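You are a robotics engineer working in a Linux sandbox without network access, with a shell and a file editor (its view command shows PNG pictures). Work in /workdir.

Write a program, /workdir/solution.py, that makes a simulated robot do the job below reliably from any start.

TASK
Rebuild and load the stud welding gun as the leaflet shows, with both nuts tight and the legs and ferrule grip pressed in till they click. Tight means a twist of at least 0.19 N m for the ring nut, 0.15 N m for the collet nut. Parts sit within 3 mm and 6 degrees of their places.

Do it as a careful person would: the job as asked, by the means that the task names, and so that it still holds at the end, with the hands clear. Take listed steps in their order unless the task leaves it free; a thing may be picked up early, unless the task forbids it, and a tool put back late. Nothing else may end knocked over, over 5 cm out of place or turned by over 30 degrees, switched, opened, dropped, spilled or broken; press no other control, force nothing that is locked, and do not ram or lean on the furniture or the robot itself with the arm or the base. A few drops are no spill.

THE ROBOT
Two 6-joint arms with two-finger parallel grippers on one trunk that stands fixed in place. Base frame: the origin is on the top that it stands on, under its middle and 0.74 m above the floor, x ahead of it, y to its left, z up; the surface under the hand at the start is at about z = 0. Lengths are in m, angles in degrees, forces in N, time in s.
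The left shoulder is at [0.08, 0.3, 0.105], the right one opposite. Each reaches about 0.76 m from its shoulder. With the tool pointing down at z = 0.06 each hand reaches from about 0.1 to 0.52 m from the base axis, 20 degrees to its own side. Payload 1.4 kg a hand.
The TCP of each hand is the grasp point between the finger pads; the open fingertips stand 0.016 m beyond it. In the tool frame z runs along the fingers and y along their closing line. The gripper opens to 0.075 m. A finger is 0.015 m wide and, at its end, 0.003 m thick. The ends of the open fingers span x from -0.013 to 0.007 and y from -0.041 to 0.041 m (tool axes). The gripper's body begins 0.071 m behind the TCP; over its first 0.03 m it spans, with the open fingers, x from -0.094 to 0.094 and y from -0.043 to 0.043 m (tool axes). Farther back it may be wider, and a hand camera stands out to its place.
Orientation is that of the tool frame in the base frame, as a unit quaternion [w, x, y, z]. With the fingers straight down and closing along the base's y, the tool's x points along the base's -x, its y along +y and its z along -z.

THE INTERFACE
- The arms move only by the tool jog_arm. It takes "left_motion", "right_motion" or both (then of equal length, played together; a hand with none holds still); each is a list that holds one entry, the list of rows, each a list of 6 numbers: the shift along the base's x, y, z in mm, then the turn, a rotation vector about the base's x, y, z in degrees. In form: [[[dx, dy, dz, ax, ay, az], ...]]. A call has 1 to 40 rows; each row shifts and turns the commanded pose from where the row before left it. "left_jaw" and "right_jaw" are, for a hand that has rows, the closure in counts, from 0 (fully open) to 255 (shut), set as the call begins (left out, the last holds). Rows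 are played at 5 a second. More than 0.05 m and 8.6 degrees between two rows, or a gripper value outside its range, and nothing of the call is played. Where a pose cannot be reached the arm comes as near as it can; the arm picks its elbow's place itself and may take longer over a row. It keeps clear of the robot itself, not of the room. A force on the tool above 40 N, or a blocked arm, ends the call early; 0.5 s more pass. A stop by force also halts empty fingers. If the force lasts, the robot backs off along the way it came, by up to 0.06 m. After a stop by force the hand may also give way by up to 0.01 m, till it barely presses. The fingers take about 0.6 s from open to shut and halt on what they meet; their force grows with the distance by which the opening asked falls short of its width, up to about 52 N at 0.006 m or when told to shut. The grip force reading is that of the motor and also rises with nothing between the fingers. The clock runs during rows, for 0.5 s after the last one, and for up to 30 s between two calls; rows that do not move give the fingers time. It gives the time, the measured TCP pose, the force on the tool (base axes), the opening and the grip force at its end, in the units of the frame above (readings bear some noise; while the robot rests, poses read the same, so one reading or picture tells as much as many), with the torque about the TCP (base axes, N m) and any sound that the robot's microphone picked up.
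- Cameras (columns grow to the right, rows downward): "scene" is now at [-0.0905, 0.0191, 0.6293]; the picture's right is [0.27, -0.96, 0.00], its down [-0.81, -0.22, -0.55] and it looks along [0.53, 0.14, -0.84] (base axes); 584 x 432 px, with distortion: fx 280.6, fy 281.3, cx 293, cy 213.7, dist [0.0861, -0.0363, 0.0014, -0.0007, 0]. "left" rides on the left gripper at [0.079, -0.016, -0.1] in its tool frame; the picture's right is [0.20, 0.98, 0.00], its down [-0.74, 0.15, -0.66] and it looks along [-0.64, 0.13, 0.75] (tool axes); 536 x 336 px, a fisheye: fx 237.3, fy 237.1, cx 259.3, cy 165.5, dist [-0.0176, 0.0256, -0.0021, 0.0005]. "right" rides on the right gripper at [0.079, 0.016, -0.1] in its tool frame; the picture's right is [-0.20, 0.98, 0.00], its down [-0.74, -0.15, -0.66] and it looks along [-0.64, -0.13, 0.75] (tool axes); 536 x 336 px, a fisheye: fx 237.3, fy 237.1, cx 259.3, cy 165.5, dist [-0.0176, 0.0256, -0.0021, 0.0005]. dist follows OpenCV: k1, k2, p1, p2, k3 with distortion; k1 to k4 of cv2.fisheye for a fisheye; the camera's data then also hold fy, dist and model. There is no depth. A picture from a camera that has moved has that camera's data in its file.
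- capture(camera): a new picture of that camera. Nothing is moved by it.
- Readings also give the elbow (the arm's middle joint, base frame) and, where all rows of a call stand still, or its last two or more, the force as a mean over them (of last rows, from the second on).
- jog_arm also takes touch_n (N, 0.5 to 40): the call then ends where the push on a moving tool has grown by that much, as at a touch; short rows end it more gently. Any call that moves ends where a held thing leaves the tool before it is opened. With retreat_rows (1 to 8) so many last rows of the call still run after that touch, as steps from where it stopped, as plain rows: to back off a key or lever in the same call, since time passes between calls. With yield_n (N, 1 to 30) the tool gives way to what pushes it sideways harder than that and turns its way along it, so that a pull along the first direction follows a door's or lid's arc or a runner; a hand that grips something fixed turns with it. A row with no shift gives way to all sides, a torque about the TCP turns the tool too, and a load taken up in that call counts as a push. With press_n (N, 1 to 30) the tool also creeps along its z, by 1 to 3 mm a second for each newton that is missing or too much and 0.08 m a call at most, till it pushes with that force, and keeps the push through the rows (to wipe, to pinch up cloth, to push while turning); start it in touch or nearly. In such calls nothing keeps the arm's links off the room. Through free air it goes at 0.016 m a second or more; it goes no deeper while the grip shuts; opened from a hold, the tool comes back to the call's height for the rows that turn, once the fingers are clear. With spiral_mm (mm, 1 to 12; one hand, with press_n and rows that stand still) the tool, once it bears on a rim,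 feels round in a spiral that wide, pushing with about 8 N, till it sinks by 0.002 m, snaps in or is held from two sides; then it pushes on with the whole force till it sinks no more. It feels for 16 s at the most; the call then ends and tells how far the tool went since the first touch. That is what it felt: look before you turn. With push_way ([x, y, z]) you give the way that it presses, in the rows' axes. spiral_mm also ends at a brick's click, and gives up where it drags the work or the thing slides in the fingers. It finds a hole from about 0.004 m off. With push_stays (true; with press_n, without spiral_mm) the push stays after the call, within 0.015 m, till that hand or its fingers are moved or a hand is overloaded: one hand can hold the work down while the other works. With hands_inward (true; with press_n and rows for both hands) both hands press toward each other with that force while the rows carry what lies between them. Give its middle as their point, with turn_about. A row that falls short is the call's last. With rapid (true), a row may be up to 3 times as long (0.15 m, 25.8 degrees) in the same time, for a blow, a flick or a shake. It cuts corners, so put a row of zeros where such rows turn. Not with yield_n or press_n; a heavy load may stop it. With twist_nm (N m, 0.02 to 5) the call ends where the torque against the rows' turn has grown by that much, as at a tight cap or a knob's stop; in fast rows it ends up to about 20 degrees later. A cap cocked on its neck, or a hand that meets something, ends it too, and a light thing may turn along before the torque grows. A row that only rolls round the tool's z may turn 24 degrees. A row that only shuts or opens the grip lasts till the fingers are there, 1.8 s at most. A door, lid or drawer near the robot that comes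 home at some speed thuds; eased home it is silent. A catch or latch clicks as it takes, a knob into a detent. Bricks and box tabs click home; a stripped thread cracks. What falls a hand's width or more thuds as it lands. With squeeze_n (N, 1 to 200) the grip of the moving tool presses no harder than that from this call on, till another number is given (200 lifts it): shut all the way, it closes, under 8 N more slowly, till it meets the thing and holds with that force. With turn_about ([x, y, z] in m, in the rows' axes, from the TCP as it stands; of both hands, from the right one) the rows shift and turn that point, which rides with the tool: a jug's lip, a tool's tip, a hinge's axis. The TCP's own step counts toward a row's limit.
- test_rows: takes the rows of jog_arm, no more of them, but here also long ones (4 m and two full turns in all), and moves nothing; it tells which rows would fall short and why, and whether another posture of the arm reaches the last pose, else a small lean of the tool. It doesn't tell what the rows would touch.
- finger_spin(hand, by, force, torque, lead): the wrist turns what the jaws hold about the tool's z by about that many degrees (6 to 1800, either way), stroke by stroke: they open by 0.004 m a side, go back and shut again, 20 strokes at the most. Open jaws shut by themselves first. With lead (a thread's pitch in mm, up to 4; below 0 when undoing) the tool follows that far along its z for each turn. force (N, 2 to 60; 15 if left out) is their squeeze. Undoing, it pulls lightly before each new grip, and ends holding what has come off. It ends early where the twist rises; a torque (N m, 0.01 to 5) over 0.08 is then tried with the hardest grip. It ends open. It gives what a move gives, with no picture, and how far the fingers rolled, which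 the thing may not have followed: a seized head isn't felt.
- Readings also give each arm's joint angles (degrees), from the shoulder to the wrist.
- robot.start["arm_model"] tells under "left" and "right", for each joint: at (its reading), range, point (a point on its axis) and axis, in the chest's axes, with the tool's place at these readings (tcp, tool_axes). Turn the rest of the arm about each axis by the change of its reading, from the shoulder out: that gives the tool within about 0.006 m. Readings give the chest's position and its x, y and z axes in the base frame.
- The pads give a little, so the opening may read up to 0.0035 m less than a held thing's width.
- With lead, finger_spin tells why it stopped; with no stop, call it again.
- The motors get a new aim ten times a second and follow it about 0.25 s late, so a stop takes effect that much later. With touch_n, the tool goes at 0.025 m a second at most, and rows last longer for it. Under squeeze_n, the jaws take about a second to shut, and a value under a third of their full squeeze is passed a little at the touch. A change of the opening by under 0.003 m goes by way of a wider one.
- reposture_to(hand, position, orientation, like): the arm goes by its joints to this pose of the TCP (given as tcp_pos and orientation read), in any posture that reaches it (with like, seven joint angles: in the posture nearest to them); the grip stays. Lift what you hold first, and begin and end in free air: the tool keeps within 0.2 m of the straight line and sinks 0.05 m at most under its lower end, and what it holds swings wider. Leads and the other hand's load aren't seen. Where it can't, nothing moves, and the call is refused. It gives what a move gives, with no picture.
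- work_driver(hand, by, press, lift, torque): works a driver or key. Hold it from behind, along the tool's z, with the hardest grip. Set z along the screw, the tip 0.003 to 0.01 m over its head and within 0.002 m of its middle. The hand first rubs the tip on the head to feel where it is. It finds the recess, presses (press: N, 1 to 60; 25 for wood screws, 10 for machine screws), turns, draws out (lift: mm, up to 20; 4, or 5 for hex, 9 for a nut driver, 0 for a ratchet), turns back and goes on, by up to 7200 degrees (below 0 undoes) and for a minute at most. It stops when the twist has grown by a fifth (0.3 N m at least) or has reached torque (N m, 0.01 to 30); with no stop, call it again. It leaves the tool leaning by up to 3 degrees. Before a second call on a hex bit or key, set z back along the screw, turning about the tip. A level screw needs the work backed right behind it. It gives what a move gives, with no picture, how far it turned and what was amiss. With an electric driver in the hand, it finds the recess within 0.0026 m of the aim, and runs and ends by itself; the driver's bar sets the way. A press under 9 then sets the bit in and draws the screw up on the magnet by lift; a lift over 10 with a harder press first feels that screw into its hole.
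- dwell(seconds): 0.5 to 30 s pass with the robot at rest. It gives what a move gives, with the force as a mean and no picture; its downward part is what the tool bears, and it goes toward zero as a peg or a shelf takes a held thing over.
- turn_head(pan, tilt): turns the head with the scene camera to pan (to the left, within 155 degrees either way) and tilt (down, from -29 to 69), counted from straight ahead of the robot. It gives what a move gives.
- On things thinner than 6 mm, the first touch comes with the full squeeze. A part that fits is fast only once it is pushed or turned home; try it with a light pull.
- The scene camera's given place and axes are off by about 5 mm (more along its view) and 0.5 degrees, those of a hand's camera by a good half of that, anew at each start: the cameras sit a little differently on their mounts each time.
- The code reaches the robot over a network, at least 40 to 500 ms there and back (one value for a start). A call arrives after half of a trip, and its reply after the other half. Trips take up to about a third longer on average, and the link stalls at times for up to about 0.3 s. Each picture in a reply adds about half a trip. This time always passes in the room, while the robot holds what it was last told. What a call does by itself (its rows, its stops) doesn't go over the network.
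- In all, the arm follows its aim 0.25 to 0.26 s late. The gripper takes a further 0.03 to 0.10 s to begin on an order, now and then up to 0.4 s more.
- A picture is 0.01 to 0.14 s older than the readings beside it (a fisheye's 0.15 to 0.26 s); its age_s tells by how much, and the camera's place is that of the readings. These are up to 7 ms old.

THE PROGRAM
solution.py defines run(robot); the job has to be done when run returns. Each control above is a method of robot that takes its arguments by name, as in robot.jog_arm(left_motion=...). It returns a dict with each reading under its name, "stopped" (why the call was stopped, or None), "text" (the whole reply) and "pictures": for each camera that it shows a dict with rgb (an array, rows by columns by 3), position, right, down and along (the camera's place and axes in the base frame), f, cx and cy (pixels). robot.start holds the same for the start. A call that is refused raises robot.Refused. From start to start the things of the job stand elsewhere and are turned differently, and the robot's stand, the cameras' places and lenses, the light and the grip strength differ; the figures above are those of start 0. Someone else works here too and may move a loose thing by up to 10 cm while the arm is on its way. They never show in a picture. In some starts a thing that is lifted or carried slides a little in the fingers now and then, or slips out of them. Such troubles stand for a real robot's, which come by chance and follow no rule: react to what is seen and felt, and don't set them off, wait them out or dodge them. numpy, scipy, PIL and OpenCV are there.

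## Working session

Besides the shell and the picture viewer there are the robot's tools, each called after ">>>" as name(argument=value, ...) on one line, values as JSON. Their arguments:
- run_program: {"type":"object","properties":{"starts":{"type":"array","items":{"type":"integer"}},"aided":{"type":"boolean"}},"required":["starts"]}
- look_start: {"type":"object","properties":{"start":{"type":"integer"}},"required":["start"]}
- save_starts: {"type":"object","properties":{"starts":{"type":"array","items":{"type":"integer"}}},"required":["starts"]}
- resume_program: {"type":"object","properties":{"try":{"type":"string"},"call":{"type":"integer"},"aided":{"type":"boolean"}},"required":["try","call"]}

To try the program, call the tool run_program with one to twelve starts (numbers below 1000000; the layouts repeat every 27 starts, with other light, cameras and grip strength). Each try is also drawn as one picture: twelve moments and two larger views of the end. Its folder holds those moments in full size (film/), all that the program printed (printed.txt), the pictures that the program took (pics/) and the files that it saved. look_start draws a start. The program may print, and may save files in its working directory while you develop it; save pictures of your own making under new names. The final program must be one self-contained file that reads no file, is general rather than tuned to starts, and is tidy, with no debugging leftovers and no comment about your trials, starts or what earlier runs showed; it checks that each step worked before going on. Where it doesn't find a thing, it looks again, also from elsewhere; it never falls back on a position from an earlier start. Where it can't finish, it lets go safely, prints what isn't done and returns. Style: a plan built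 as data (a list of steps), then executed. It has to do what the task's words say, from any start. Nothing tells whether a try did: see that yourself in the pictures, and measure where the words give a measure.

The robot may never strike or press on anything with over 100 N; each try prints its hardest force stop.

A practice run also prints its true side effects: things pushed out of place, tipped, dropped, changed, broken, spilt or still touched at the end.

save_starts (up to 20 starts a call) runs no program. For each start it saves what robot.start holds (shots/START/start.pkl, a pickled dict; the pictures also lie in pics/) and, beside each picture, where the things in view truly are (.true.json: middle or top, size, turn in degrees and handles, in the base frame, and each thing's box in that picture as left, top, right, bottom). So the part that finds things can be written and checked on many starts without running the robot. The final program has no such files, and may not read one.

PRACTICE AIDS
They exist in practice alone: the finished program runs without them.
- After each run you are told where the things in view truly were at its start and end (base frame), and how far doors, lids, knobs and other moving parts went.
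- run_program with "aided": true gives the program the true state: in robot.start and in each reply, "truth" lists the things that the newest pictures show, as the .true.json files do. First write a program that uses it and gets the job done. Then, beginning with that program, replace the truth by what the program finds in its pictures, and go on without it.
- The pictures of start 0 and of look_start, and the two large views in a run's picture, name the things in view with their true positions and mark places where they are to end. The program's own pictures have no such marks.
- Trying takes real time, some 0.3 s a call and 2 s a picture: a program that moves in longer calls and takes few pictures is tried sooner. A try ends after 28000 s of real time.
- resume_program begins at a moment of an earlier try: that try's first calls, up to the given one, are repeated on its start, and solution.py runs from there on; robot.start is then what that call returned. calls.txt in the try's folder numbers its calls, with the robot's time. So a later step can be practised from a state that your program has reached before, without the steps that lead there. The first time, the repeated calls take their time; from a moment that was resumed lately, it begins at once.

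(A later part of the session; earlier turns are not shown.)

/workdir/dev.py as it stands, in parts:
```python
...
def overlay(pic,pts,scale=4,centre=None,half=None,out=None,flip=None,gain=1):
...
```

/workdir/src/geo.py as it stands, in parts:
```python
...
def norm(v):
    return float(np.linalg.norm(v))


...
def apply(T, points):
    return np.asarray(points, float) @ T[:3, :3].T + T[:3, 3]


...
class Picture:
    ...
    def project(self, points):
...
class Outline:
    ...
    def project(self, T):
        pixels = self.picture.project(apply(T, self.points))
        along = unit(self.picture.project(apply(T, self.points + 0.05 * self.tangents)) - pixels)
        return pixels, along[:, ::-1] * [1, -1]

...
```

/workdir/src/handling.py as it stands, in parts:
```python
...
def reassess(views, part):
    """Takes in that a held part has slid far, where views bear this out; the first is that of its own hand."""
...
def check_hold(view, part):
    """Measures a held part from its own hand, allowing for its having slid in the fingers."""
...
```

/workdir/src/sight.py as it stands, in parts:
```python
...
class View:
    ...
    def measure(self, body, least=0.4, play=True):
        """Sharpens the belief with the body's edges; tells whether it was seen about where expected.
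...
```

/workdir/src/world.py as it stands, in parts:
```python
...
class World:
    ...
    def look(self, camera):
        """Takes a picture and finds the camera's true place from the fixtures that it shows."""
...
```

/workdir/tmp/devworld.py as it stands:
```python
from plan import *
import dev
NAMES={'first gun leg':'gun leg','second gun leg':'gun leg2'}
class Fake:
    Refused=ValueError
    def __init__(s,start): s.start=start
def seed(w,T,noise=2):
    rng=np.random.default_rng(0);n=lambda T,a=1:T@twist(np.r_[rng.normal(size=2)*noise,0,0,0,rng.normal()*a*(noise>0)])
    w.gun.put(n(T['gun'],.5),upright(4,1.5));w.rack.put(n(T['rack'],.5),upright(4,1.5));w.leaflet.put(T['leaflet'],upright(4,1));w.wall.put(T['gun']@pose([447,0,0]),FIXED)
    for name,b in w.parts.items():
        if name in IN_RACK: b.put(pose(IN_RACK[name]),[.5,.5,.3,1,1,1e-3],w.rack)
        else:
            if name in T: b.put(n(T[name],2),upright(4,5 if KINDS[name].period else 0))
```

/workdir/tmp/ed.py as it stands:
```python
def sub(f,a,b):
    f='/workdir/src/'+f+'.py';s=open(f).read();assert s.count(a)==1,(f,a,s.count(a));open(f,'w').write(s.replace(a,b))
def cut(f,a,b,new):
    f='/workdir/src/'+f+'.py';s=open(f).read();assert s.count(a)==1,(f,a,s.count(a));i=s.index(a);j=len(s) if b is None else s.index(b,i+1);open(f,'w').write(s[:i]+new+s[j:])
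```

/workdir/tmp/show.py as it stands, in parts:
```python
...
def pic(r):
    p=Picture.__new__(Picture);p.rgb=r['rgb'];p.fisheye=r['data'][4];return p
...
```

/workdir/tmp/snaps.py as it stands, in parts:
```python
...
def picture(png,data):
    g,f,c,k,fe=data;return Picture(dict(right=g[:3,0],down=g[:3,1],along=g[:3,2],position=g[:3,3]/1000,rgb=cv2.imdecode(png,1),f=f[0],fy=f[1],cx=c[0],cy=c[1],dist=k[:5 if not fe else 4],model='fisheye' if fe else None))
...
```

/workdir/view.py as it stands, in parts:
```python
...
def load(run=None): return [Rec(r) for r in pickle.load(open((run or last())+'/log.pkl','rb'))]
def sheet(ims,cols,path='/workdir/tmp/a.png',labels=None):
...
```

```bash
cd /workdir && grep -n "def likeliest_slide" -B2 -A95 src/handling.py
```

```text
47-
48-
49:def likeliest_slide(views, part, covariance, levered):
50-    """The change of a held part's pose that best suits all views."""
51-    change = np.eye(4)
52-    for share in 1, 1 / 9:
53-        poses = [inv(view.camera.pose) @ part.pose @ change for view in views]
54-        outlines = [Outline(view.picture, part.shape, T, view.in_front(None, 0, part), part.tint)
55-                    for view, T in zip(views, poses)]
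56-        sights = [sight for sight in zip(outlines, poses) if len(sight[0]) >= 12]
57-        if sights:
58-            change = change @ twist(best_twist(sights, share * covariance, levered))
59-    return change
60-
61-
62-def reassess(views, part):
63-    """Takes in that a held part has slid far, where views bear this out; the first is that of its own hand."""
64-    far = spread([4, 0.3, max(4, part.kind.height / 10), 0.3, 8, 3], contact(part))
65-
66-    def worth(change):
67-        fits = [view.find(part, 0, change) for view in views]
68-        merit = sum(weight * fit.levered_merit(far) for weight, fit in zip((2, 1), fits) if fit)
69-        return merit - 0.012 * max(change[2, 3], 0)
70-
71-    change = max((likeliest_slide(views, part, far, levered) for levered in (False, True)), key=worth)
72-    if worth(change) > worth(np.eye(4)) + 0.14:
73-        part.reframe(change)
74-        part.loosen(SLID / 2.5, contact(part))
75-        for view in reversed(views):
76-            view.measure(part, play=False)
77-
78-
79-def check_hold(view, part):
80-    """Measures a held part from its own hand, allowing for its having slid in the fingers."""
81-    belief = view.world.belief
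82-    reassess([view], part)
83-    fit = view.find(part, spread(SLID, contact(part)))
84-    if fit is None or fit.trust < 0.3:
85-        raise Trouble(f"the {part.name} is not seen in the fingers")
86-    expected = fit.weights @ belief.doubt(view.camera, part) @ fit.weights.T + np.eye(6)
87-    if fit.values @ np.linalg.solve(expected, fit.values) > 20:
88-        part.loosen(SLID, contact(part))
89-    belief.fuse(view.camera, part, fit.weights, fit.values)
90-
91-
92-def take(world, part, move):
93-    """Grips the part where it is and lifts it, unless it is in the gun already."""
94-    arm, grasp = move.arm, inv(part.pose) @ move.tool
95-    planned = {other: other.pose for other in world.parts.values() if other.loose}
96-    way, support = present_place(part).way_out(move.tool), part.parent
97-    clear = min(headroom(part, move.tool) / way[2], 0.9)
98-
99-    def over(share):
100-        return shifted(part.pose @ grasp, share * way)
101-
102-    def sight():
103-        view = world.look(arm.side)
104-        if not view.measure(part, 0.25):
105-            part.lose()
106-        return view
107-
108-    def must_be_there():
109-        if not part.found:
110-            raise Trouble(f"the {part.name} is not where it was")
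111-
112-    def retreat():
113-        if arm.load is None:
114-            arm.open_to(move.width)
115-            arm.glide(over(1), 6, free=False)
116-
117-    travel(world, arm, over(1), move.width)
118-    if support is None:
119-        part.unsettle(4, 4)
120-        arm.wrist.loosen(arm.wrist.DRIFT * (1.5 + min(world.setbacks, 3)))
121-    take_stock(sight())
122-    must_be_there()
123-    for other in world.parts.values():
124-        if other.loose and (other is part or norm(other.position - part.position) < 130):
125-            if other not in planned or other.strayed(planned[other]):
126-                raise Trouble(f"the {other.name} has moved")
127-    with undone_by(retreat):
128-        arm.glide(over(clear), 6)
129-        sight()
130-        must_be_there()
131-        arm.settle(over(clear), 1.8)
132-        arm.glide(over(0.02), 4)
133-        world.look(arm.side).measure(part)
134-        miss = arm.settle(over(0), 0.8, tries=5)
135-        if miss[2] < -3.5 or norm(miss[:2]) > 4.5:
136-            arm.restart()
137-            raise Trouble(f"the hand does not get down to the {part.name}")
138-        close_on(arm, part)
139-    if support is not world.gun:
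140-        arm.glide(shifted(arm.pose, way * min(1, 40 / norm(way))), 5)
141-        check_width(arm, part)
142-        check_hold(world.look(arm.side), part)
143-
144-
```

```bash
cd /workdir && cat src/fitting.py
```

```text
from handling import *

# ---------------------------------------------------------------- fitting a part into the gun


@dataclass
class Gate:
    """The height of a part's foot where it has to go into (way 1) or over (way -1) other parts, or the gun."""
    height: float
    way: int
    hosts: tuple


def into(height, *hosts):
    return Gate(height, 1, hosts)


def over(height, *hosts):
    return Gate(height, -1, hosts)


def sits(part, seat, proud):
    miss = inv(seat) @ part.local
    return norm(miss[:2, 3]) < 2.5 and miss[2, 3] < proud and lean(miss) < 5


def seen_seated(world, part, seat, proud=1.8):
    """Looks for the part at its seat in the gun or above, in doubt also from elsewhere; tells whether it is there."""
    eyes, target = [arm.pose[:3, 3] for arm in world.arms.values()], apply(world.gun.pose @ seat, part.middle)
    for views in map(world.look, SIDES), (look_at(world, target, world.arms.values(), eyes) for _ in range(3)):
        part.put(shifted(seat, UP), [1, 1, 3, 1.5, 1.5, 2], world.gun)
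        if not any([view.measure(part) for view in views]):
            part.lose()
        elif sits(part, seat, proud):
            return True
    return False


@dataclass
class Fitting:
    """A part goes down through its gates to rest (mm over the table) at (0, y) of the gun.

    It is let go drop above that, or pressed in till it clicks."""
    name: str
    rest: float
    gates: list
    y: float = 0
    yaw: float = 0
    click: bool = False
    drop: float = 0

    def __str__(self):
        return f"fitting the {self.name}"

    def at(self, height):
        return pose((0, self.y, height), rot_z(self.yaw))

    def place(self, world):
        height = self.rest + self.drop
        return Place(world.gun, self.at(height), self.gates[0].height - height + 14, 0)

    def engages(self, world, part):
        x, y, z = apply(inv(world.gun.pose), part.position)
        return np.hypot(x, y - self.y) < 6 and z < self.gates[0].height + 8

    def haunts(self, world):
        """Where else than on the table the part may be."""
        in_gun = world.gun, [self.at(height) for height in np.arange(self.rest, self.gates[0].height + 3, 7)]
        return [in_gun, (world.rack, [pose(IN_RACK[self.name])])] if self.name in IN_RACK else [in_gun]

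    def fetch(self, world, part, place):
        """Gets the part into a hand that can bring it to its place, by way of the table if need be."""
        afresh = world.setbacks > 0 and world.setbacks % 2 == 0 and part.name not in IN_RACK
        for _ in range(4):
            if isinstance(part.parent, Wrist):
                arm = world.arms[part.parent.side]
                if self.engages(world, part):
                    return arm, max(spins(part.kind, place.pose, 10), key=lambda T: T[:3, 0] @ part.pose[:3, 0])
                costs, poses = hold_costs(world, part, arm, place, inv(part.local)[None], 7, 0)
                if np.isfinite(costs[0]) and not afresh:
                    return arm, poses[0]
                set_down(world, arm, free_spots(world, part))
            if not part.found:
                raise Trouble(f"the {part.name} is not where it was put")
            with undone_by(part.dismiss):
                move, afresh = next_move(world, part, place), False
            world.tried += [(move.arm, move.tool), (move.arm, move.end)]
            stand_by(world, world.other(move.arm), [move.tool, move.end], self.y)
            take(world, part, move)
            if move.place is not place:
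                set_down(world, move.arm, [move.place])
        raise Trouble(f"no hand gets a good hold of the {part.name}")

    def do(self, world):
        part = world.parts[self.name]
        if not world.setbacks:
            world.rig.clicked, world.tried = False, []
        if not part.found:
            locate(world, part, self.haunts(world))
        if part.parent is world.gun and sits(part, self.at(self.rest), 2) and world.rig.clicked >= self.click:
            part.seat_at(self.at(self.rest), world.gun)
        else:
            Insertion(world, part, self, *self.fetch(world, part, self.place(world))).run()


class Insertion:
    """Guides a held part through its gates, watched by the cameras of both hands."""

    def __init__(self, world, part, fitting, arm, goal):
        self.world, self.part, self.fitting, self.arm = world, part, fitting, arm
        self.yaw = bearing((inv(world.gun.pose) @ goal)[:, 0])
        self.gate = fitting.gates[0]

    @property
    def hosts(self):
        return [self.world.parts[name] for name in self.gate.hosts]

    @property
    def height(self):
        return apply(inv(self.world.gun.pose), self.part.position)[2]

    def tool(self, height, aside=(0, 0, 0), tilt=(0, 0, 0)):
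        """The tool's pose that puts the part's foot so high on the axis of the gate."""
        gun = self.world.gun.pose
        axes = [inv(gun) @ host.pose for host in self.hosts] or [pose((0, self.fitting.y, 0))]
        points = np.array([T[:3, 3] + T[:3, 2] * (self.gate.height - T[2, 3]) / T[2, 2] for T in axes])
        yaw = self.yaw + (wrap(bearing(points[0] - points[1]) - self.yaw, 180) if len(points) == 2 else 0)
        goal = shifted(gun @ pose((*points.mean(0)[:2], height), rot_z(yaw)), aside)
        return turned(goal, tilt, goal[:3, 3]) @ inv(self.part.local)

    def inspect(self, disturbed=True):
        check_width(self.arm, self.part)
        if disturbed:
            self.part.loosen([0.4, 0.05, 0.4, 0.1, 1.5, 0.7], contact(self.part))
            for host in self.hosts:
                host.sway()
        for arm in self.arm, self.world.other(self.arm):
            view = self.world.look(arm.side)
            if arm is self.arm:
                check_hold(view, self.part)
            else:
                view.measure(self.part, play=False)
            for host in self.hosts:
                view.measure(host, play=False)

    def feel_rim(self):
        """Takes in that the part, having missed a hole of the gun, stands on its rim."""
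        gun, part, rim = self.world.gun, self.part, self.gate.height - 0.3
        if not self.hosts and -0.9 < self.height - rim < 3.8 and spans(self.arm, part):
            check_hold(self.world.look(self.arm.side), part)
            up = (inv(gun.pose) @ part.pose)[2, :3]
            self.world.belief.fuse(gun, part, np.array([[*up, 0, 0, 0]]) / 0.6, np.array([rim - self.height]) / 0.6)

    def move_to(self, height, force=0.0, mm=2.0):
        push = self.arm.give(-force * UP, point=self.part.position)
        self.arm.glide(self.tool(height), mm, 2, push=push, free=False)

    def line_up(self):
        arm, level = self.arm, self.gate.height
        travel(self.world, arm, self.tool(level + 14))
        stand_by(self.world, self.world.other(arm), [self.tool(level)], self.fitting.y)
        self.inspect()
        arm.glide(self.tool(level + 6), 3)
        self.inspect(disturbed=False)
        arm.settle(self.tool(level + 4), 0.5, self.part.local[:3, 3])

    def go_straight(self):
        if self.height > self.gate.height + 12:
            self.move_to(self.gate.height + 4, mm=4)
        self.move_to(self.gate.height - 4)

    def go_slanted(self, side):
        """Tips the part so that the rims overlap, drags it till they catch, and stands it up."""
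        arm, level = self.arm, self.gate.height
        way = side * unit((self.part if self.part.kind.period == 180 else arm).pose[:3, 1] * [1, 1, 0])
        tilt = 5.5 * self.gate.way * np.cross(UP, way)
        for _ in range(2):
            arm.glide(self.tool(level + 4, -1.5 * way, tilt), 3, 3, free=False)
        arm.glide(self.tool(level - 1, -1.5 * way, tilt), 2, free=False)
        centred = arm.joints_along([self.tool(level - 1, tilt=tilt)])[0] + arm.bias
        arm.play([centred + arm.give(drag * way - 2.2 * UP, point=self.part.position)
                  for drag in np.linspace(0, 1.5, 7)])
        self.move_to(level - 5, 2)

    def enter(self, gate):
        self.gate = gate
        for attempt in range(7):
            if attempt > 0:
                self.feel_rim()
                self.move_to(gate.height + 6, mm=3)
                self.inspect()
            self.go_slanted((-1) ** (attempt - 1)) if attempt % 3 else self.go_straight()
            if self.height > gate.height - 2.5:
                self.move_to(gate.height - 3, 2.5)
            if self.height < gate.height - 2.5:
                return
        raise Trouble(f"the {self.part.name} does not go in")

    def go_down(self):
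        """Lowers the part to its seat; one that clicks is pressed till it does."""
        level, click = self.fitting.rest + self.fitting.drop, self.fitting.click
        for force in (2, 4, 6, 9) if click else (0 if self.fitting.drop else 2, 4, 6):
            with suppress(Trouble):
                self.move_to(level - click * (force > 2), force, mm=3)
            if self.world.rig.clicked if click else self.height < level + 1.8:
                return
        if self.height > level + 5:
            raise Trouble(f"the {self.part.name} sticks above its seat")

    def withdraw(self):
        if self.fitting.engages(self.world, self.part) and spans(self.arm, self.part):
            self.move_to(self.fitting.gates[0].height + 12, mm=3)

    def run(self):
        world, arm, part, fitting = self.world, self.arm, self.part, self.fitting
        with undone_by(self.withdraw):
            if not fitting.engages(world, part):
                self.line_up()
            for gate in fitting.gates:
                if self.height > gate.height - 2.5:
                    self.enter(gate)
            self.go_down()
        clear = headroom(part, arm.pose)
        let_go(arm, part, world.gun)
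        arm.glide(backed_off(arm, arm.pose, max(clear + 3, 25)), 6, free=False)
        seat = pose((0, fitting.y, fitting.rest), rot_z(self.yaw))
        shows = fitting.rest + part.kind.height > BOSS_TOP
        if shows and not seen_seated(world, part, seat, 7 if fitting.click else 2):
            raise Trouble(f"the {part.name} is not in its seat")
        if fitting.click and not world.rig.clicked:
            raise Trouble(f"the {part.name} did not click")
        part.seat_at(seat, world.gun)
```

```bash
cd /workdir && cat src/things.py && cat src/sight.py
```

```text
from belief import *

# ---------------------------------------------------------------- the things of the job

BLUE = Tint((-2.2, -0.2), (-0.33, 0.52), (0.14, 0.14))
ORANGE = Tint((-2.4, -0.1), (0.52, -0.5), (0.16, 0.2))
YELLOW = Tint((-1.8, 0.1), (0.13, -0.6), (0.08, 0.17))
RED = Tint((-1.6, -0.2), (0.9, 0.02), (0.2, 0.12))
BLACK = Tint((-2.6, -0.7), (-0.06, 0.15), (0.04, 0.07))
SILVER = Tint((-1.3, 0.5), (-0.06, 0.12), (0.035, 0.05))
CREAM = Tint((0.14, 0.5), (-0.03, 0.04), (0.03, 0.04))
PAPER = Tint((-0.5, 0.5), (-0.05, 0.1), (0.02, 0.025))
WOOD = Tint((-1.0, 0.15), (0.08, -0.1), (0.025, 0.035))

BLOCK_TOP, BOSS_TOP, LEG_SPAN = 113.7, 124.9, 46.0
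BORE = [(11.1 * x, 11.1 * y, BOSS_TOP) for x, y in ((1, 1), (-1, 1), (-1, -1), (1, -1))]

GUN = [box((-29, 29), (-60, 60), (89, BLOCK_TOP)),
       tube(0, 18.5, BLOCK_TOP, BOSS_TOP),
       Mark(*[("ring", (0, y, BLOCK_TOP), 5.2) for y in (-LEG_SPAN, LEG_SPAN)],
            *[("line", BORE[i], BORE[i - 1]) for i in range(4)]),
       box((-54.8, 54.8), (-75, 75), (0, 7.9)),
       tube(0, 39.3, 7.9, 28.1),
       tube(0, 30.75, 28.1, 89, rims=[1]),
       *[tube(0, 5.7, 7.9, 11.5, (x, y), rims=[2], sides=[]) for x in (-41, 41) for y in (-61, 61)],
       Hull([(x, y, z) for y in (-15, 15) for x, z in ((20, 46.5), (20, 75.8), (137, 26.6), (137, 57.2))],
            [(0, 2), (1, 3), (2, 3), (4, 6), (5, 7), (6, 7), (3, 7), (2, 6)]),
       box((30, 66), (-8, 8), (66, 84), []),
       Hull([(x, y, z) for y in (-13, 13) for x, z in ((137, 30), (137, 54), (180, 0), (231, 0), (231, 28))], [])]

RACK = [box((-18, 18), (-120, 70), (3.3, 18.6)),
        box((-18, 18), (-139, 89), (0, 3.3), [(1, 3), (5, 7), (1, 5), (3, 7)]),
        Mark(("ring", (0, 50, 18.6), 6))]

LEAFLET = [Hull([(x, y, z) for x in (-210.5, 210.5) for y, z in ((-95, 4), (55, 264.7), (-92, 0), (59, 262))],
                [(0, 4), (1, 5), (0, 1), (4, 5)]),
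           box((-210.5, 210.5), (-92, 97), (0, 3), []),
           Hull([(x, y, z) for x in (-150, 150) for y, z in ((-90, 0), (97, 0), (58, 258))], [])]

BACK_WALL = [box((0, 300), (-2000, 2000), (-800, 1500), [])]
MAST = [tube(0, 49, 0, 52), tube(0, 38, 52, 100),
        Hull([(x + dx, y, z) for x, z in ((0, 100), (-170, 480)) for dx in (-22, 22) for y in (-22, 22)])]
ARM_FOOT = [box((-38, 38), (-102, 102), (0, 5))]

SPRING = [tube(7.2, 8.6, 0.9, 20.9, rims=[1, 2, 3])]
PISTON = [box((-9.6, 9.6), (-9.6, 9.6), (0.4, 12.8)),
          Lathe([(0, 12.8), (8.85, 12.8), (8.85, 41), (8.85, 57.6), (6.55, 57.6), (6.55, 42), (0, 42)],
                rims=[1, 2, 3, 4])]
RING_NUT = [tube(9.65, 23.55, 0.5, 15.5, rims=[1, 2, 3])]
BELLOWS = [Lathe([(9.6, 0.9), (12.3, 0.9), (15.3, 2.4), (15.3, 18.1), (12.3, 20), (9.6, 20)], rims=[0, 2, 3, 5])]
COLLET = [tube(4.0, 5.7, 0.7, 37)]
COLLET_NUT = [tube(6.3, 13.2, 0.5, 15.6, rims=[1, 2, 3])]
STUD = [tube(0, 3.6, 0.8, 48)]
LEG = [Lathe([(0, 1), (4.9, 1), (4.9, 103.6), (2.95, 103.6), (2.95, 116), (0, 116)], rims=[1, 2, 4])]
FOOT_PLATE = [tube(12.2, 19.9, 0.7, 10.1),
              *[tube(3.5, 8.9, 0.7, 8.2, (x, 0)) for x in (-LEG_SPAN, LEG_SPAN)],
              *[box(x, (-7.5, 7.5), (0.7, 8), [(0, 4), (1, 5), (2, 6), (3, 7)]) for x in ((-41, -17), (17, 41))]]
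GRIP = [Lathe([(5.6, 0.6), (11.75, 0.6), (11.75, 11), (15.2, 11), (15.2, 19.3), (9, 19.3), (9, 10.8), (5.6, 10.8)],
              rims=[0, 1, 3, 4, 5, 7])]
FERRULE = [tube(4.4, 8.45, 0.6, 15.4)]


def finger_shape(sign, width, carrier):
    def corners(*points):
        return [(x, sign * (y + width / 2), z) for x, y, z in points]

    middle = (7.5, 0, -12.6), (7.5, 6.5, -12.6), (-16.5, 0, 1.9), (-16.5, 6.5, 1.9)
    heel = (-42.8, 0, -38.1), (-42.8, 12.5, -38.1)
    solids = [Hull(corners((7.5, 0, 15.6), (7.5, 1.5, 15.6), (-4.5, 0, 15.6), (-4.5, 1.5, 15.6), *middle),
                   [(1, 5), (2, 6), (0, 2)]),
              Hull(corners(*middle, (11.7, 0, -51.6), (11.7, 20.9, -57.9), *heel), [(1, 5), (2, 6)]),
              Hull(corners((11.7, 3, -57.9), (11.7, 20.9, -57.9), (11.7, 4, -64), (11.7, 20.9, -64), *heel,
                           (-60, 0, -64.6), (-60, 20.9, -64.6), (-20, 3, -64.6), (-20, 20.9, -64.6)),
                   [(1, 3)] if carrier else [(1, 3), (2, 3), (3, 9)])]
    if carrier:
        solids.append(Hull(corners(*[(x, y, z) for x in (-25, 11.7) for y in (-32, 20.9) for z in (-68.6, -65.3)]),
                           [(5, 7), (6, 7), (2, 6)]))
    return solids


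def hand_shape(side, width):
    sign = 1 if side == "left" else -1
    return [*finger_shape(sign, width, True), *finger_shape(-sign, width, False),
            box((-94, 8), (-43, 43), (-130, -69), [])]


# Balls (x, y, z, radius) that enclose each link, in the link's frame.
LINK_BALLS = ([(0, 0, -75, 42), (0, 0, -35, 42), (20, 0, 0, 52)],
              [(0, 0, 60, 42), (0, 0, 110, 38), (0, 0, 160, 40), (0, 0, 210, 48), (0, 0, 264, 60)],
              [(15, 0, 55, 56), (75, 0, 60, 46), (130, 0, 60, 38), (185, 0, 60, 38), (245, 0, 60, 50)],
              [(10, 0, -35, 44), (40, 0, -72, 42)],
              [(0, 0, 0, 38)],
              [(0, 0, -38, 35)])


def body_balls(side):
    """Balls that enclose the gripper's body and its camera, in the tool frame."""
    y = -16 if side == "left" else 16
    return np.array([*[(x, edge, -77, 14) for x in (-80, -56, -30, -5) for edge in (-30, 30)],
                     (-44, 0, -98, 37), (-79, 0, -86, 20), (-8, 0, -78, 17),
                     (0, y, -132, 15), (25, y, -125, 15), (52, y, -118, 14), (81, y, -106, 22)])


def finger_balls(width):
    """Balls that fill both fingers, and small ones along their outer edges, in the tool frame."""
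    balls = [(x, 9, -61, 11) for x in (-85, -66)]
    for z, count in ((-57, 3), (-41, 4), (-27, 4), (-15, 4), (-5, 4), (3, 4), (9, 4), (14.2, 4)):
        half = 0.75 + 0.125 * (15.6 - z)
        for x in np.linspace(-4.5 - 0.72 * (15.6 - z) + half, 7.5 - 0.1 * min(z + 12, 0) - half, count):
            balls.append((x, half, z, half * 1.1 + 0.3))
    for edge in ([(7.5, 6.5, -12.6), (11.7, 20.9, -57.9)], [(-16.5, 6.5, 1.9), (-42.8, 12.5, -38.1)]):
        balls += [(*point, 0.3) for point in np.linspace(*edge, 8)]
    balls = np.array(balls) + (0, width / 2, 0, 0)
    return np.vstack([balls, balls * (1, -1, 1, 1)])
from arm import *

# ---------------------------------------------------------------- measuring in pictures

FIXED = [1e-3] * 6
WORK_AREA = np.array([(x, y, 0.0) for x in range(-60, 661, 15) for y in range(-690, 691, 15)
                      if 110 < np.hypot(x - 60, abs(y) - 300) < 590 and np.hypot(x, y) > 70])


def upright(mm, degrees=0.0):
    """The doubt about something that is known to stand on the table."""
    return [mm, mm, 0.15, 0.1, 0.1, max(degrees, 1e-3)]


class Body(Frame):
    """A rigid thing with a known shape; it counts only once it has been found. Arms give it a berth."""

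    tint, berth = None, 0

    def __init__(self, belief, name, shape, T=None):
        super().__init__(belief, np.eye(4) if T is None else T, FIXED)
        self.name, self.shape, self.found = name, shape, T is not None
        corners = np.concatenate([solid.corners for solid in shape])
        self.low, self.high = corners.min(0), corners.max(0)
        self.middle, self.radius = (self.low + self.high) / 2, norm(self.high - self.low) / 2

    def put(self, T, sigma, parent=None):
        super().put(T, sigma, parent)
        self.found = True

    def distance(self, points):
        local = apply(inv(self.pose), points)
        gaps = np.linalg.norm(np.maximum(np.maximum(self.low - local, local - self.high), 0), axis=1)
        near = np.flatnonzero(gaps < 90)
        gaps[near] = np.min([solid.distance(local[near]) for solid in self.shape], axis=0)
        return gaps


class View:
    """One picture, and the measuring of bodies by their edges in it."""

    def __init__(self, world, name, picture):
        self.world, self.name, self.picture = world, name, picture
        self.camera = world.cameras[name]
        self.hands = {side: hand_shape(side, arm.width) for side, arm in world.arms.items()}
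        self.hand_poses = {side: arm.pose for side, arm in world.arms.items() if side != name}
        links = {side: arm_balls(arm.wrist, arm.joints, body_balls(side)[-4:]) for side, arm in world.arms.items()}
        self.balls = np.concatenate([balls for side in SIDES for balls in links[side][:1 if side == name else None]])
        pixels, shown = self.shows(WORK_AREA)
        world.table_colours[name] = picture.calibrate(pixels[shown], world.table_colours.get(name))

    def shows(self, points):
        """The pixels of points of the base frame, and which of the points are in plain view."""
        local = apply(inv(self.camera.pose), points)
        pixels = self.picture.project(local)
        shown = (local[:, 2] > 10) & self.picture.shows(pixels)
        shown[shown] = ~hidden(local[shown], self.in_front())
        return pixels, shown

    def uncovered(self, *but):
        """For each pixel how free it is (from 0 to 1) of all known things but these and the wall."""
        width, height = map(int, self.picture.size)
        pixels = np.mgrid[1:height:3, 1:width:3][::-1].transpose(1, 2, 0).astype(float)
        covered = hidden(3000 * self.picture.ray(pixels).reshape(-1, 3), self.in_front(None, 0, self.world.wall, *but))
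        return cv2.resize(np.float32(~covered.reshape(pixels.shape[:2]) & self.picture.shows(pixels)), (width, height))

    def in_front(self, point=None, radius=0.0, *but):
        """All shapes but these that may hide a ball at the point (or anything), with their poses in the camera."""
        back = inv(self.camera.pose)
        others = [other for other in self.world.bodies if other.found and other not in but]
        if point is not None:
            middle = apply(back, point)
            ray, reach = unit(middle), norm(middle) + radius

            def crosses(other):
                centre = apply(back @ other.pose, other.middle)
                return norm(centre - ray * np.clip(centre @ ray, 0, reach)) < other.radius + radius

            others = filter(crosses, others)
        return ([(other.shape, back @ other.pose) for other in others]
                + [(shape, back @ self.hand_poses.get(side, self.world.arms[side].pose))
                   for side, shape in self.hands.items()]
                + [([Balls(self.balls)], back)])

    def fit(self, shape, predicted, doubt, covers, tint=None):
        """The pose near the predicted one that lays the shape on the picture's edges."""
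        outline = Outline(self.picture, shape, predicted, covers, tint)
        if len(outline) < 12:
            return None
        starts, flow = [predicted], outline.flow(predicted)
        if np.einsum("nij,jk,nik->", flow, doubt, flow) / len(outline) > 1:
            starts.append(predicted @ twist(best_twist([(outline, predicted)], doubt)))

        def refined(T, edges=outline):
            for i, blur in enumerate((1.5, 1.2, 1.0, 0.8, 0.8)):
                if i % 2 == 0 and T is not predicted:
                    edges = Outline(self.picture, shape, T, covers, tint)
                    if len(edges) < 12:
                        return None
                weights, values, trust = edges.equations(T, blur)
                values = values + weights @ untwist(inv(predicted) @ T)
                error = doubt @ weights.T @ np.linalg.solve(weights @ doubt @ weights.T + np.eye(6), values)
                T = predicted @ twist(error)
            return Fit(T, weights, values, trust, edges.contrast(T), edges)

        return max(filter(None, map(refined, starts)), key=lambda fit: fit.merit, default=None)

    def find(self, body, extra=0, change=np.eye(4)):
        """Fits a body where it is believed to be, or after a change of its pose, with extra doubt."""
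        T, back = self.world.belief.relative(self.camera, body)[0] @ change, adjoint(inv(change))
        doubt = back @ self.world.belief.doubt(self.camera, body) @ back.T + extra
        covers = self.in_front(apply(body.pose, body.middle), body.radius, body)
        return self.fit(body.shape, T, doubt, covers, body.tint)

    def measure(self, body, least=0.4, play=True):
        """Sharpens the belief with the body's edges; tells whether it was seen about where expected.

        With play, a poor fit is tried again as if the camera's wrist had given."""
        fit = self.find(body) if body.found else None
        if fit is None:
            return False
        wrist = self.camera.parent
        if play and fit.merit < 0.9 and self.name in SIDES and wrist is not body.parent:
            wider = self.find(body, spread(wrist.PLAY, inv(body.pose) @ wrist.pose))
            if wider is not None and wider.merit > max(fit.merit + 0.12, least + 0.15):
                wrist.loosen(wrist.PLAY)
                fit = wider
        if fit.merit >= least:
            self.world.belief.fuse(self.camera, body, fit.weights, fit.values)
        return fit.merit >= least

    def measure_fingers(self):
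        belief, wrist = self.world.belief, self.camera.parent
        fit = self.fit(self.hands[self.name], inv(self.camera.local), belief.doubt(self.camera, wrist), [])
        if fit is not None and fit.trust > 0.3:
            belief.fuse(self.camera, wrist, fit.weights, fit.values)


@dataclass
class Fit:
    """A measured pose in a camera, its equations, and how well edges and tint agree with it."""
    pose: np.ndarray
    weights: np.ndarray
    values: np.ndarray
    trust: float
    contrast: float
    outline: Outline

    @property
    def merit(self):
        return self.trust + 0.5 * max(self.contrast, 0)

    def levered_merit(self, covariance):
        """The merit with most weight on the points that tell poses within the covariance apart."""
        trust = self.outline.match(*self.outline.project(self.pose), 0.8)[1]
        return self.merit - self.trust + trust @ self.outline.leverage(self.pose, covariance)


def arm_balls(wrist, q, tool_balls=None):
    """For each link, and for the tool, its balls in the base frame at joint angles (..., 6)."""
    poses = link_poses(wrist.side, wrist.bent(q))
    groups = []
    for i, balls in enumerate([*LINK_BALLS, *([] if tool_balls is None else [tool_balls])]):
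        balls, T = np.asarray(balls, float), poses[..., i, :, :]
        centres = balls[:, :3] @ np.swapaxes(T[..., :3, :3], -1, -2) + T[..., None, :3, 3] + wrist.offsets[6:]
        groups.append(np.concatenate([centres, np.broadcast_to(balls[:, 3:], centres.shape[:-1] + (1,))], -1))
    return groups
```

```bash
cd /workdir && cat tmp/joint3.py && cat tmp/jointsum3.py && cat tmp/joint.py && cat tmp/q.py | head -60
```

```text
from joint import *
import handling
P=pickle.load(open('/workdir/tmp/pairs.pkl','rb'));k,m=int(sys.argv[1]),int(sys.argv[2]);out=[]
for j,p in enumerate(P):
    if j%m!=k: continue
    r=dict(j=j,run=p['run'],i=p['i'],n=p['n'])
    for name,nv in ('one',1),('two',2):
        w,part,views=rebuild(p);t=time.time();r['e0']=centre(w,part)-p['true'];T=part.local
        handling.reassess(views[:nv],part);r[name]=None if part.local is T else centre(w,part)-p['true'];r['t']=time.time()-t
    out.append(r)
pickle.dump(out,open('/workdir/tmp/joint%d.pkl'%k,'wb'))
import pickle,numpy as np,sys
np.set_printoptions(precision=1,suppress=True,linewidth=170)
R=sorted(pickle.load(open('/workdir/tmp/joint0.pkl','rb'))+pickle.load(open('/workdir/tmp/joint1.pkl','rb')),key=lambda r:r['j'])
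N=np.linalg.norm
print('time',np.mean([r['t'] for r in R]))
for n in dict.fromkeys(r['n'] for r in R):
    S=[r for r in R if r['n']==n];line=''
    for k in 'one','two':
        D=[N(r[k])-N(r['e0']) for r in S if r[k] is not None];line+=' | %s: %d better %d worse %d left bad %d'%(k,len(D),sum(d<-1.5 for d in D),sum(d>1.5 for d in D),sum(N(r['e0'] if r[k] is None else r[k])>3 for r in S))
    print(n.split()[-1],len(S),'bad',sum(N(r['e0'])>3 for r in S),line)
for r in R:
    for k in 'one','two':
        if r[k] is not None and N(r[k])>N(r['e0'])+1.5: print(k,r['j'],r['n'],r['run'],r['i'],r['e0'],r[k])
from snaps import *
import time;COL=pickle.load(open('/workdir/tmp/colours.pkl','rb'))
def rebuild(p):
    a,b,n=p['a'],p['b'],p['n'];w=pickle.loads(BASE);w.belief.covariance[:]=0;w.table_colours=dict(COL[p['run']])
    for s,arm in w.arms.items():
        arm.joints=b['joints'][s];arm.width=b['width'][s];wr=arm.wrist;wr.joints=None;wr.move(arm.joints);wr.offsets=np.zeros(9);wr.local=np.eye(4)
        wr.local=inv(wr.pose)@b['wrists'][s];wr.loosen([.25,.25,.25,.08,.08,.08])
    for r in a,b: w.cameras[r['cam']].local=r['mount']
    for body in w.bodies:
        if body.name in b['poses'] and body.name not in('arm foot','mast'):
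            par=b['parents'][body.name];par=w.arms[par].wrist if par in SIDES else w.gun if par=='gun body' else None
            body.put(b['poses'][body.name] if par is None else inv(par.pose)@b['poses'][body.name],FIXED,par)
    part=w.parts[n];part.kind=KINDS[n];part.loosen([.4,.1,.4,.2,1,.7],contact(part))
    return w,part,[View(w,r['cam'],picture(r['jpg'],r['data'])) for r in (a,b)]
def centre(w,part,change=np.eye(4)): return apply(inv(w.gun.pose)@part.pose@change,(0,0,part.kind.height/2))
def jsearch(sights,covariance):
    flows=[o.flow(T) for o,T in sights];flow=np.concatenate(flows)
    values, vectors = np.linalg.eigh(covariance)
    root = vectors * np.sqrt(values.clip(0))
    power, axes = np.linalg.eigh(root.T @ np.einsum("nij,nik->jk", flow, flow) @ root / len(flow))
    sigma = np.sqrt(power.clip(1e-12))
    basis, sigma = (root @ axes)[:, sigma > 0.5], sigma[sigma > 0.5]
    rng = np.random.default_rng(0)
    count = int(min(12000, 40 * np.prod(1 + sigma * 1.2)))
    z = rng.normal(size=(count, len(sigma))) * 1.25
    z[0] = 0
    cost = min(0.02, 1.0 / len(flow))
    for blur, keep, step in ((2.0, 60, 1.6), (1.2, 40, 1.0), (1.2, 20, 0.7), (0, 8, 0.4), (0, 1, 0)):
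        z = z[np.argsort(cost * (z * z).sum(1) - np.mean([o.score(T, z @ basis.T, blur) for o,T in sights],0))[:keep]]
        if step:
            z = np.concatenate([z, (z[:, None] + rng.normal(size=(keep, 30, len(sigma))) * np.minimum(step / sigma, 0.7)).reshape(keep * 30, len(sigma))])
    return basis @ z[0]
def challenger(views,part,sig=(4,.3,6,.3,8,3),rounds=2):
    change=np.eye(4)
    for r in range(rounds):
        sights=[]
        for v in views:
            T=inv(v.camera.pose)@part.pose@change;o=Outline(v.picture,part.shape,T,v.in_front(apply(part.pose,part.middle),part.radius+15,part),part.tint)
            if len(o)>=12: sights.append((o,T))
        if not sights: return change
        change=change@twist(jsearch(sights,spread(np.array(sig)/(1+2*r),inv(change)@contact(part))))
    return change
if __name__=='__main__':
    P=pickle.load(open('/workdir/tmp/pairs.pkl','rb'));k,m=int(sys.argv[1]),int(sys.argv[2]);out=[]
    for j,p in enumerate(P):
        if j%m!=k: continue
        w,part,views=rebuild(p);t=time.time()
        f0=[v.find(part) for v in views];ch=challenger(views,part);f1=[v.find(part,0,ch) for v in views]
        g=lambda F:[(f.merit,f.trust,len(f.outline)) if f else (0,0,0) for f in F]
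        out.append(dict(j=j,run=p['run'],i=p['i'],n=p['n'],e0=centre(w,part)-p['true'],e1=centre(w,part,ch)-p['true'],f0=g(f0),f1=g(f1),ch=untwist(inv(contact(part))@ch@contact(part)),foot=ch[:3,3],t=time.time()-t))
    pickle.dump(out,open('/workdir/tmp/joint%d.pkl'%k,'wb'))
import pickle,numpy as np,sys
np.set_printoptions(precision=1,suppress=True,linewidth=170)
R=sorted(pickle.load(open('/workdir/tmp/joint0.pkl','rb'))+pickle.load(open('/workdir/tmp/joint1.pkl','rb')),key=lambda r:r['j'])
N=np.linalg.norm
for n in sys.argv[1:]:
  print(n,' ; '.join('%d %s_%s %d %s'%(r['j'],r['run'][1:3],r['run'][9:],r['i'],r['e0'] if r['two'] is None else str(r['two'])+'*') for r in R if n in r['n'] and N(r['e0'] if r['two'] is None else r['two'])>3))
```

```bash
cd /workdir && cat > tmp/e1.py <<'EOF'
from ed import *
sub('fitting','''        for arm in self.arm, self.world.other(self.arm):
            view = self.world.look(arm.side)
            if arm is self.arm:
                check_hold(view, self.part)
            else:
                view.measure(self.part, play=False)
            for host in self.hosts:
                view.measure(host, play=False)
''','''        own = self.world.look(self.arm.side)
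        check_hold(own, self.part)
        for host in self.hosts:
            own.measure(host, play=False)
        other = self.world.look(self.world.other(self.arm).side)
        for body in self.part, *self.hosts:
            other.measure(body, play=False)
        reassess([own, other], self.part)
''')
EOF
./py tmp/e1.py; cat tmp/zoom.py | head -40; cat tmp/foot.py; grep -n "stud" src/*.py
```

```text
import sys
from show import *
run=sys.argv[1];L=load('/workdir/runs/'+run);h=int(sys.argv[2]);ims=[];lab=[]
for i in map(int,sys.argv[3:]):
    r=L[i];f=[f for f in r['fits'] if f[0]==r['tag']]
    if not f: continue
    c=f[-1][2].mean(0)
    for pts in ([],[f[-1][2]]):
        ims.append(overlay(pic(r),pts,centre=tuple(c),half=(h*0.6,h),out=240,gain=1.5));lab.append(str(i))
sheet(ims,min(8,len(ims)),'/workdir/tmp/a.png',labels=lab)
import sys
from show import load,overlay,pic,sheet
from snaps import *
run=sys.argv[1];L=load('/workdir/runs/'+run);h=int(sys.argv[2]);zc=float(sys.argv[3]);ims=[];lab=[]
for i in map(int,sys.argv[4:]):
    r=L[i];p=picture(r['jpg'],r['data']);P=r['poses'];n=r['tag'];back=inv(r['camT'])
    c=p.project(apply(back@P[n],(0,0,zc)))
    pts=[f[2] for f in r['fits'] if f[0]==n][-1:]+[f[2] for f in r['fits'] if f[0]=='gun body'][-1:]
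    hh=h*p.f[0]/norm(apply(back@P[n],(0,0,0)))
    for q in ([],pts):
        ims.append(overlay(pic(r),q,centre=tuple(c),half=(hh*0.5,hh),out=240,gain=1.3));lab.append(str(i))
sheet(ims,min(8,len(ims)),'/workdir/tmp/a.png',labels=lab)
src/fixtures.py:91:    """Finds the end of the rack at which the legs stand, and puts the stud and the legs in their holes."""
src/plan.py:11:    Fitting("stud collet", 154, [into(170, "gun piston")]),
src/plan.py:12:    Fitting("collet nut", 161.3, [over(192, "stud collet"), over(179, "stud collet"), over(170, "stud collet")]),
src/plan.py:14:    Fitting("long weld stud", 173, [into(192, "stud collet")]),
src/plan.py:18:    Fitting("ferrule grip", 194.5, [over(223, "long weld stud"), over(213, "foot plate"), into(205, "foot plate")],
src/plan.py:20:    Fitting("ceramic ferrule", 206, [over(223, "long weld stud"), into(214.5, "ferrule grip")], drop=2),
src/world.py:31:    "stud collet": Kind(COLLET, ORANGE, 1.6, 38, 11.4, (21,), 35),
src/world.py:33:    "long weld stud": Kind(STUD, SILVER, 1.0, 50, 7.2, (26,)),
src/world.py:40:IN_RACK = {"long weld stud": (0, 0, 4), "first gun leg": (0, -50, 4), "second gun leg": (0, -100, 4)}
```

```bash
cd /workdir && cat > tmp/pip.py <<'EOF'
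import sys
from show import load,overlay,pic,sheet
from snaps import *
ims=[];lab=[]
for run in sys.argv[1:]:
    L=load('/workdir/runs/'+run);n='long weld stud'
    idx=[i for i,r in enumerate(L) if n in r.get('poses',{}) and r['parents'].get(n) in SIDES and r.get('jpg') is not None]
    seen=set();k=0
    for i in idx:
        r=L[i]
        if id(r['jpg']) in seen or r['tag']!=n: continue
        seen.add(id(r['jpg']));p=picture(r['jpg'],r['data']);P=r['poses'];back=inv(r['camT'])
        if r['cam']!=r['parents'][n] and k<1: continue
        c=p.project(apply(back@P[n],(0,0,46)))
        hh=12*p.f[0]/norm(apply(back@P[n],(0,0,46)))
        pts=[f[2] for f in r['fits'] if f[0]==n][-1:]
        for q in ([],pts):
            ims.append(overlay(pic(r),q,centre=tuple(c),half=(hh,hh),out=200,gain=1.2));lab.append(run[-3:]+' '+str(i)+r['cam'][0])
        k+=1
        if k>=4: break
sheet(ims,8,'/workdir/tmp/a.png',labels=lab)
EOF
ls runs | grep 047; ./py tmp/pip.py $(ls runs | grep 047 | head -5)
```

```text
047_start312
047_start313
047_start316
047_start318
047_start319
047_start323
```

View /workdir/tmp/a.png

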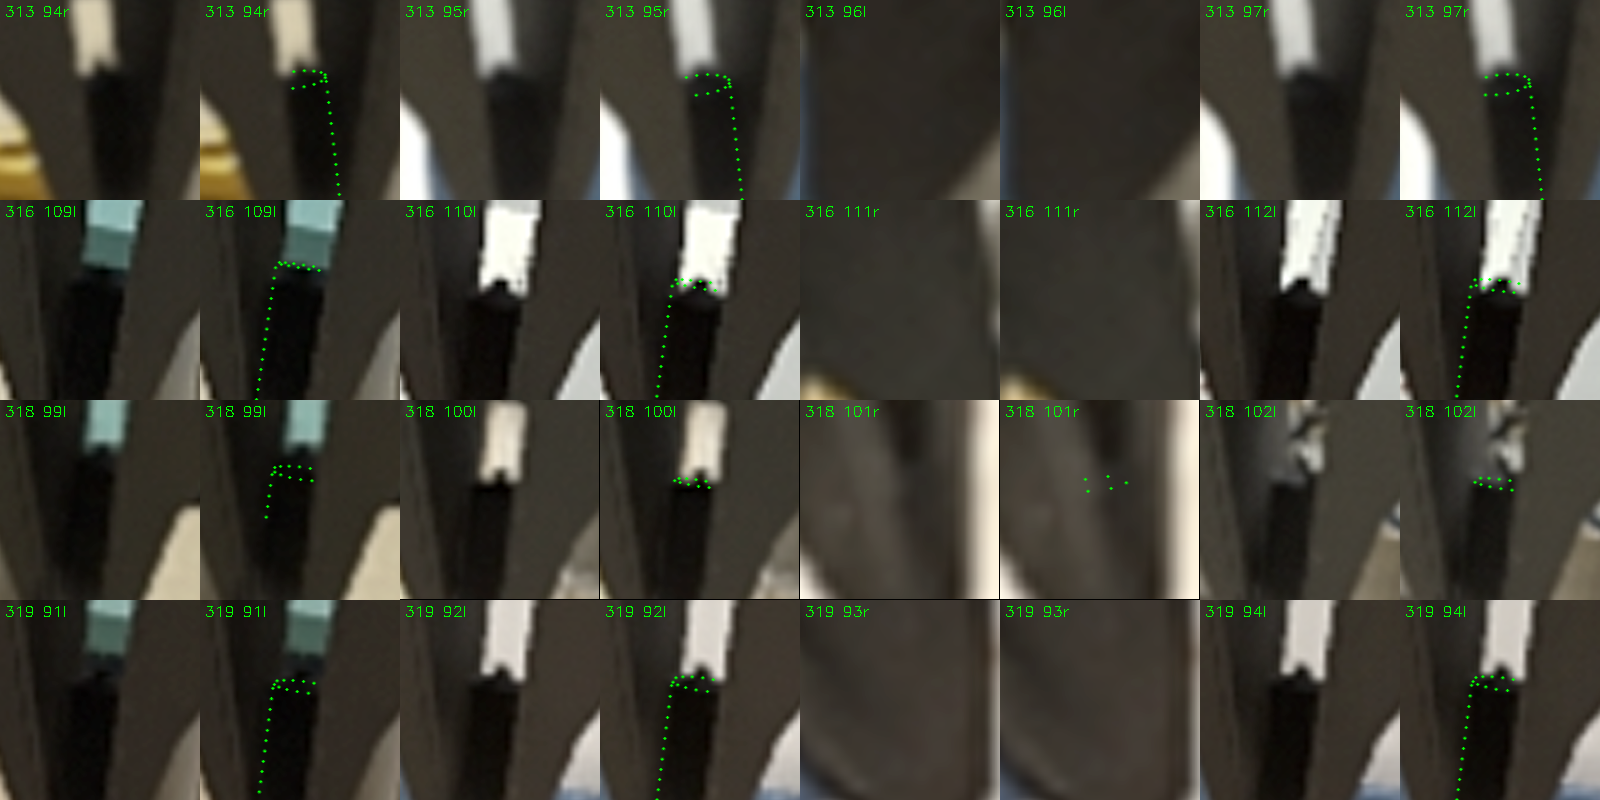

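```bash
cd /workdir && grep -n "class Lathe" -A62 src/geo.py && grep -n "^def tube" -A8 src/geo.py && grep -n "def best_twist" -A32 src/geo.py
```

```text
93:class Lathe:
94-    """A solid of revolution about a vertical axis; the profile runs anticlockwise in (r, z)."""
95-
96-    def __init__(self, profile, at=(0, 0), rims=None, sides=None):
97-        self.profile = np.array(profile, float)
98-        self.at = np.array([*at, 0.0])
99-        count = len(profile)
100-        self.rims = [i for i in (range(count) if rims is None else rims) if profile[i][0] > 0]
101-        self.sides = list(range(count) if sides is None else sides)
102-        self.radius = self.profile[:, 0].max()
103-        self.low, self.high = self.profile[:, 1].min(), self.profile[:, 1].max()
104-        self.corners = self.at + [(x, y, z) for x in (-self.radius, self.radius)
105-                                  for y in (-self.radius, self.radius) for z in (self.low, self.high)]
106-        self.table = None
107-
108-    def curves(self, eye):
109-        found = [("ring", self.at + [0, 0, z], r) for r, z in self.profile[self.rims]]
110-        d = eye - self.at
111-        far, way = np.hypot(d[0], d[1]) + 1e-6, np.arctan2(d[1], d[0])
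112-        for i in self.sides:
113-            (r0, z0), (r1, z1) = self.profile[i], self.profile[(i + 1) % len(self.profile)]
114-            if z1 > z0 and r0 > 0:
115-                cos = np.clip((r0 + (d[2] - z0) * (r1 - r0) / (z1 - z0)) / far, -1, 1)
116-                for a in way + np.arccos(cos) * np.array([1, -1]):
117-                    e = np.array([np.cos(a), np.sin(a), 0])
118-                    found.append(("line" if abs(cos) < 1 else "none",
119-                                  self.at + r0 * e + z0 * UP, self.at + r1 * e + z1 * UP))
120-        return found
121-
122-    def distance(self, points):
123-        out = np.hypot(points[:, 0] - self.at[0], points[:, 1] - self.at[1]) - self.radius
124-        off = np.maximum(self.low - points[:, 2], points[:, 2] - self.high)
125-        return np.hypot(out.clip(0), off.clip(0)) + np.minimum(np.maximum(out, off), 0)
126-
127-    def hides(self, points, eye):
128-        if self.table is None:
129-            outline = self.profile - [0, self.low]
130-            outline[outline[:, 0] <= 0, 0] = -2
131-            table = np.zeros((int((self.high - self.low) * 8) + 17, int(self.radius * 8) + 26), np.uint8)
132-            cv2.fillPoly(table, [np.round(outline * 8 + [16, 8]).astype(np.int32)], 1)
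133-            self.table = cv2.distanceTransform(table, cv2.DIST_L2, 3) > SKIN * 8 + 0.5
134-        p, d = points - self.at, unit(eye - points)
135-        a = d[:, 0] ** 2 + d[:, 1] ** 2 + 1e-9
136-        b = (p[:, :2] * d[:, :2]).sum(1)
137-        root = np.sqrt(np.maximum(b * b - a * ((p[:, :2] ** 2).sum(1) - self.radius ** 2), 0))
138-        ends = (np.array([self.low, self.high]) - p[:, 2:]) / (d[:, 2:] + 1e-9)
139-        near = np.maximum(np.maximum((-b - root) / a, ends.min(1)), 0)
140-        far = np.minimum(np.minimum((-b + root) / a, ends.max(1)), np.linalg.norm(eye - points, axis=1))
141-        hidden = np.zeros(len(points), bool)
142-        i = np.flatnonzero(far > near)
143-        t = near[i, None] + (far - near)[i, None] * np.linspace(0, 1, 28)
144-        q = p[i, None] + d[i, None] * t[..., None]
145-        row = np.round((q[..., 2] - self.low) * 8 + 8).astype(int)
146-        hidden[i] = self.table[row, np.round(np.hypot(q[..., 0], q[..., 1]) * 8 + 16).astype(int)].any(1)
147-        return hidden
148-
149-
150-class Hull:
151-    """A convex solid; edges are the corner pairs that show in pictures (by default all creases)."""
152-
153-    def __init__(self, corners, edges=None):
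154-        self.corners = np.array(corners, float)
155-        hull = ConvexHull(self.corners)
210:def tube(inner, outer, low, high, at=(0, 0), **shown):
211-    return Lathe([(inner, low), (outer, low), (outer, high), (inner, high)], at, **shown)
212-
213-
214-def edge_points(shape, eye, spacing, counts=None):
215-    """Points on the edges of a shape (a list of solids) seen from eye, their tangents and curves."""
216-    curves = [c for solid in shape for c in solid.curves(eye)]
217-    if counts is None:
218-        counts = [0 if kind == "none" else
477:def best_twist(sights, covariance, levered=False):
478-    """The twist within the covariance that best lays a shape on pictures; sights are its outlines and poses there."""
479-    flow = np.concatenate([outline.flow(T) for outline, T in sights])
480-    weights = [outline.leverage(T, covariance) if levered else np.ones(len(outline)) for outline, T in sights]
481-    values, vectors = np.linalg.eigh(covariance)
482-    root = vectors * np.sqrt(values.clip(0))
483-    power, axes = np.linalg.eigh(root.T @ np.einsum("nij,nik->jk", flow, flow) @ root / len(flow))
484-    sigma = np.sqrt(power.clip(1e-12))
485-    basis, sigma = (root @ axes)[:, sigma > 0.5], sigma[sigma > 0.5]
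486-    rng = np.random.default_rng(0)
487-    count = int(min(12000, 40 * np.prod(1 + sigma * 1.2)))
488-    z = rng.normal(size=(count, len(sigma))) * 1.25
489-    z[0] = 0
490-    cost = min(0.02, 1.0 / len(flow))
491-    for blur, keep, step in ((2.0, 60, 1.6), (1.2, 40, 1.0), (1.2, 20, 0.7), (0, 8, 0.4), (0, 1, 0)):
492-        score = np.mean([outline.score(T, z @ basis.T, blur, w) for (outline, T), w in zip(sights, weights)], 0)
493-        z = z[np.argsort(cost * (z * z).sum(1) - score)[:keep]]
494-        if step:
495-            z = np.concatenate([z, (z[:, None] + rng.normal(size=(keep, 30, len(sigma)))
496-                                    * np.minimum(step / sigma, 0.7)).reshape(keep * 30, len(sigma))])
497-    return basis @ z[0]
```

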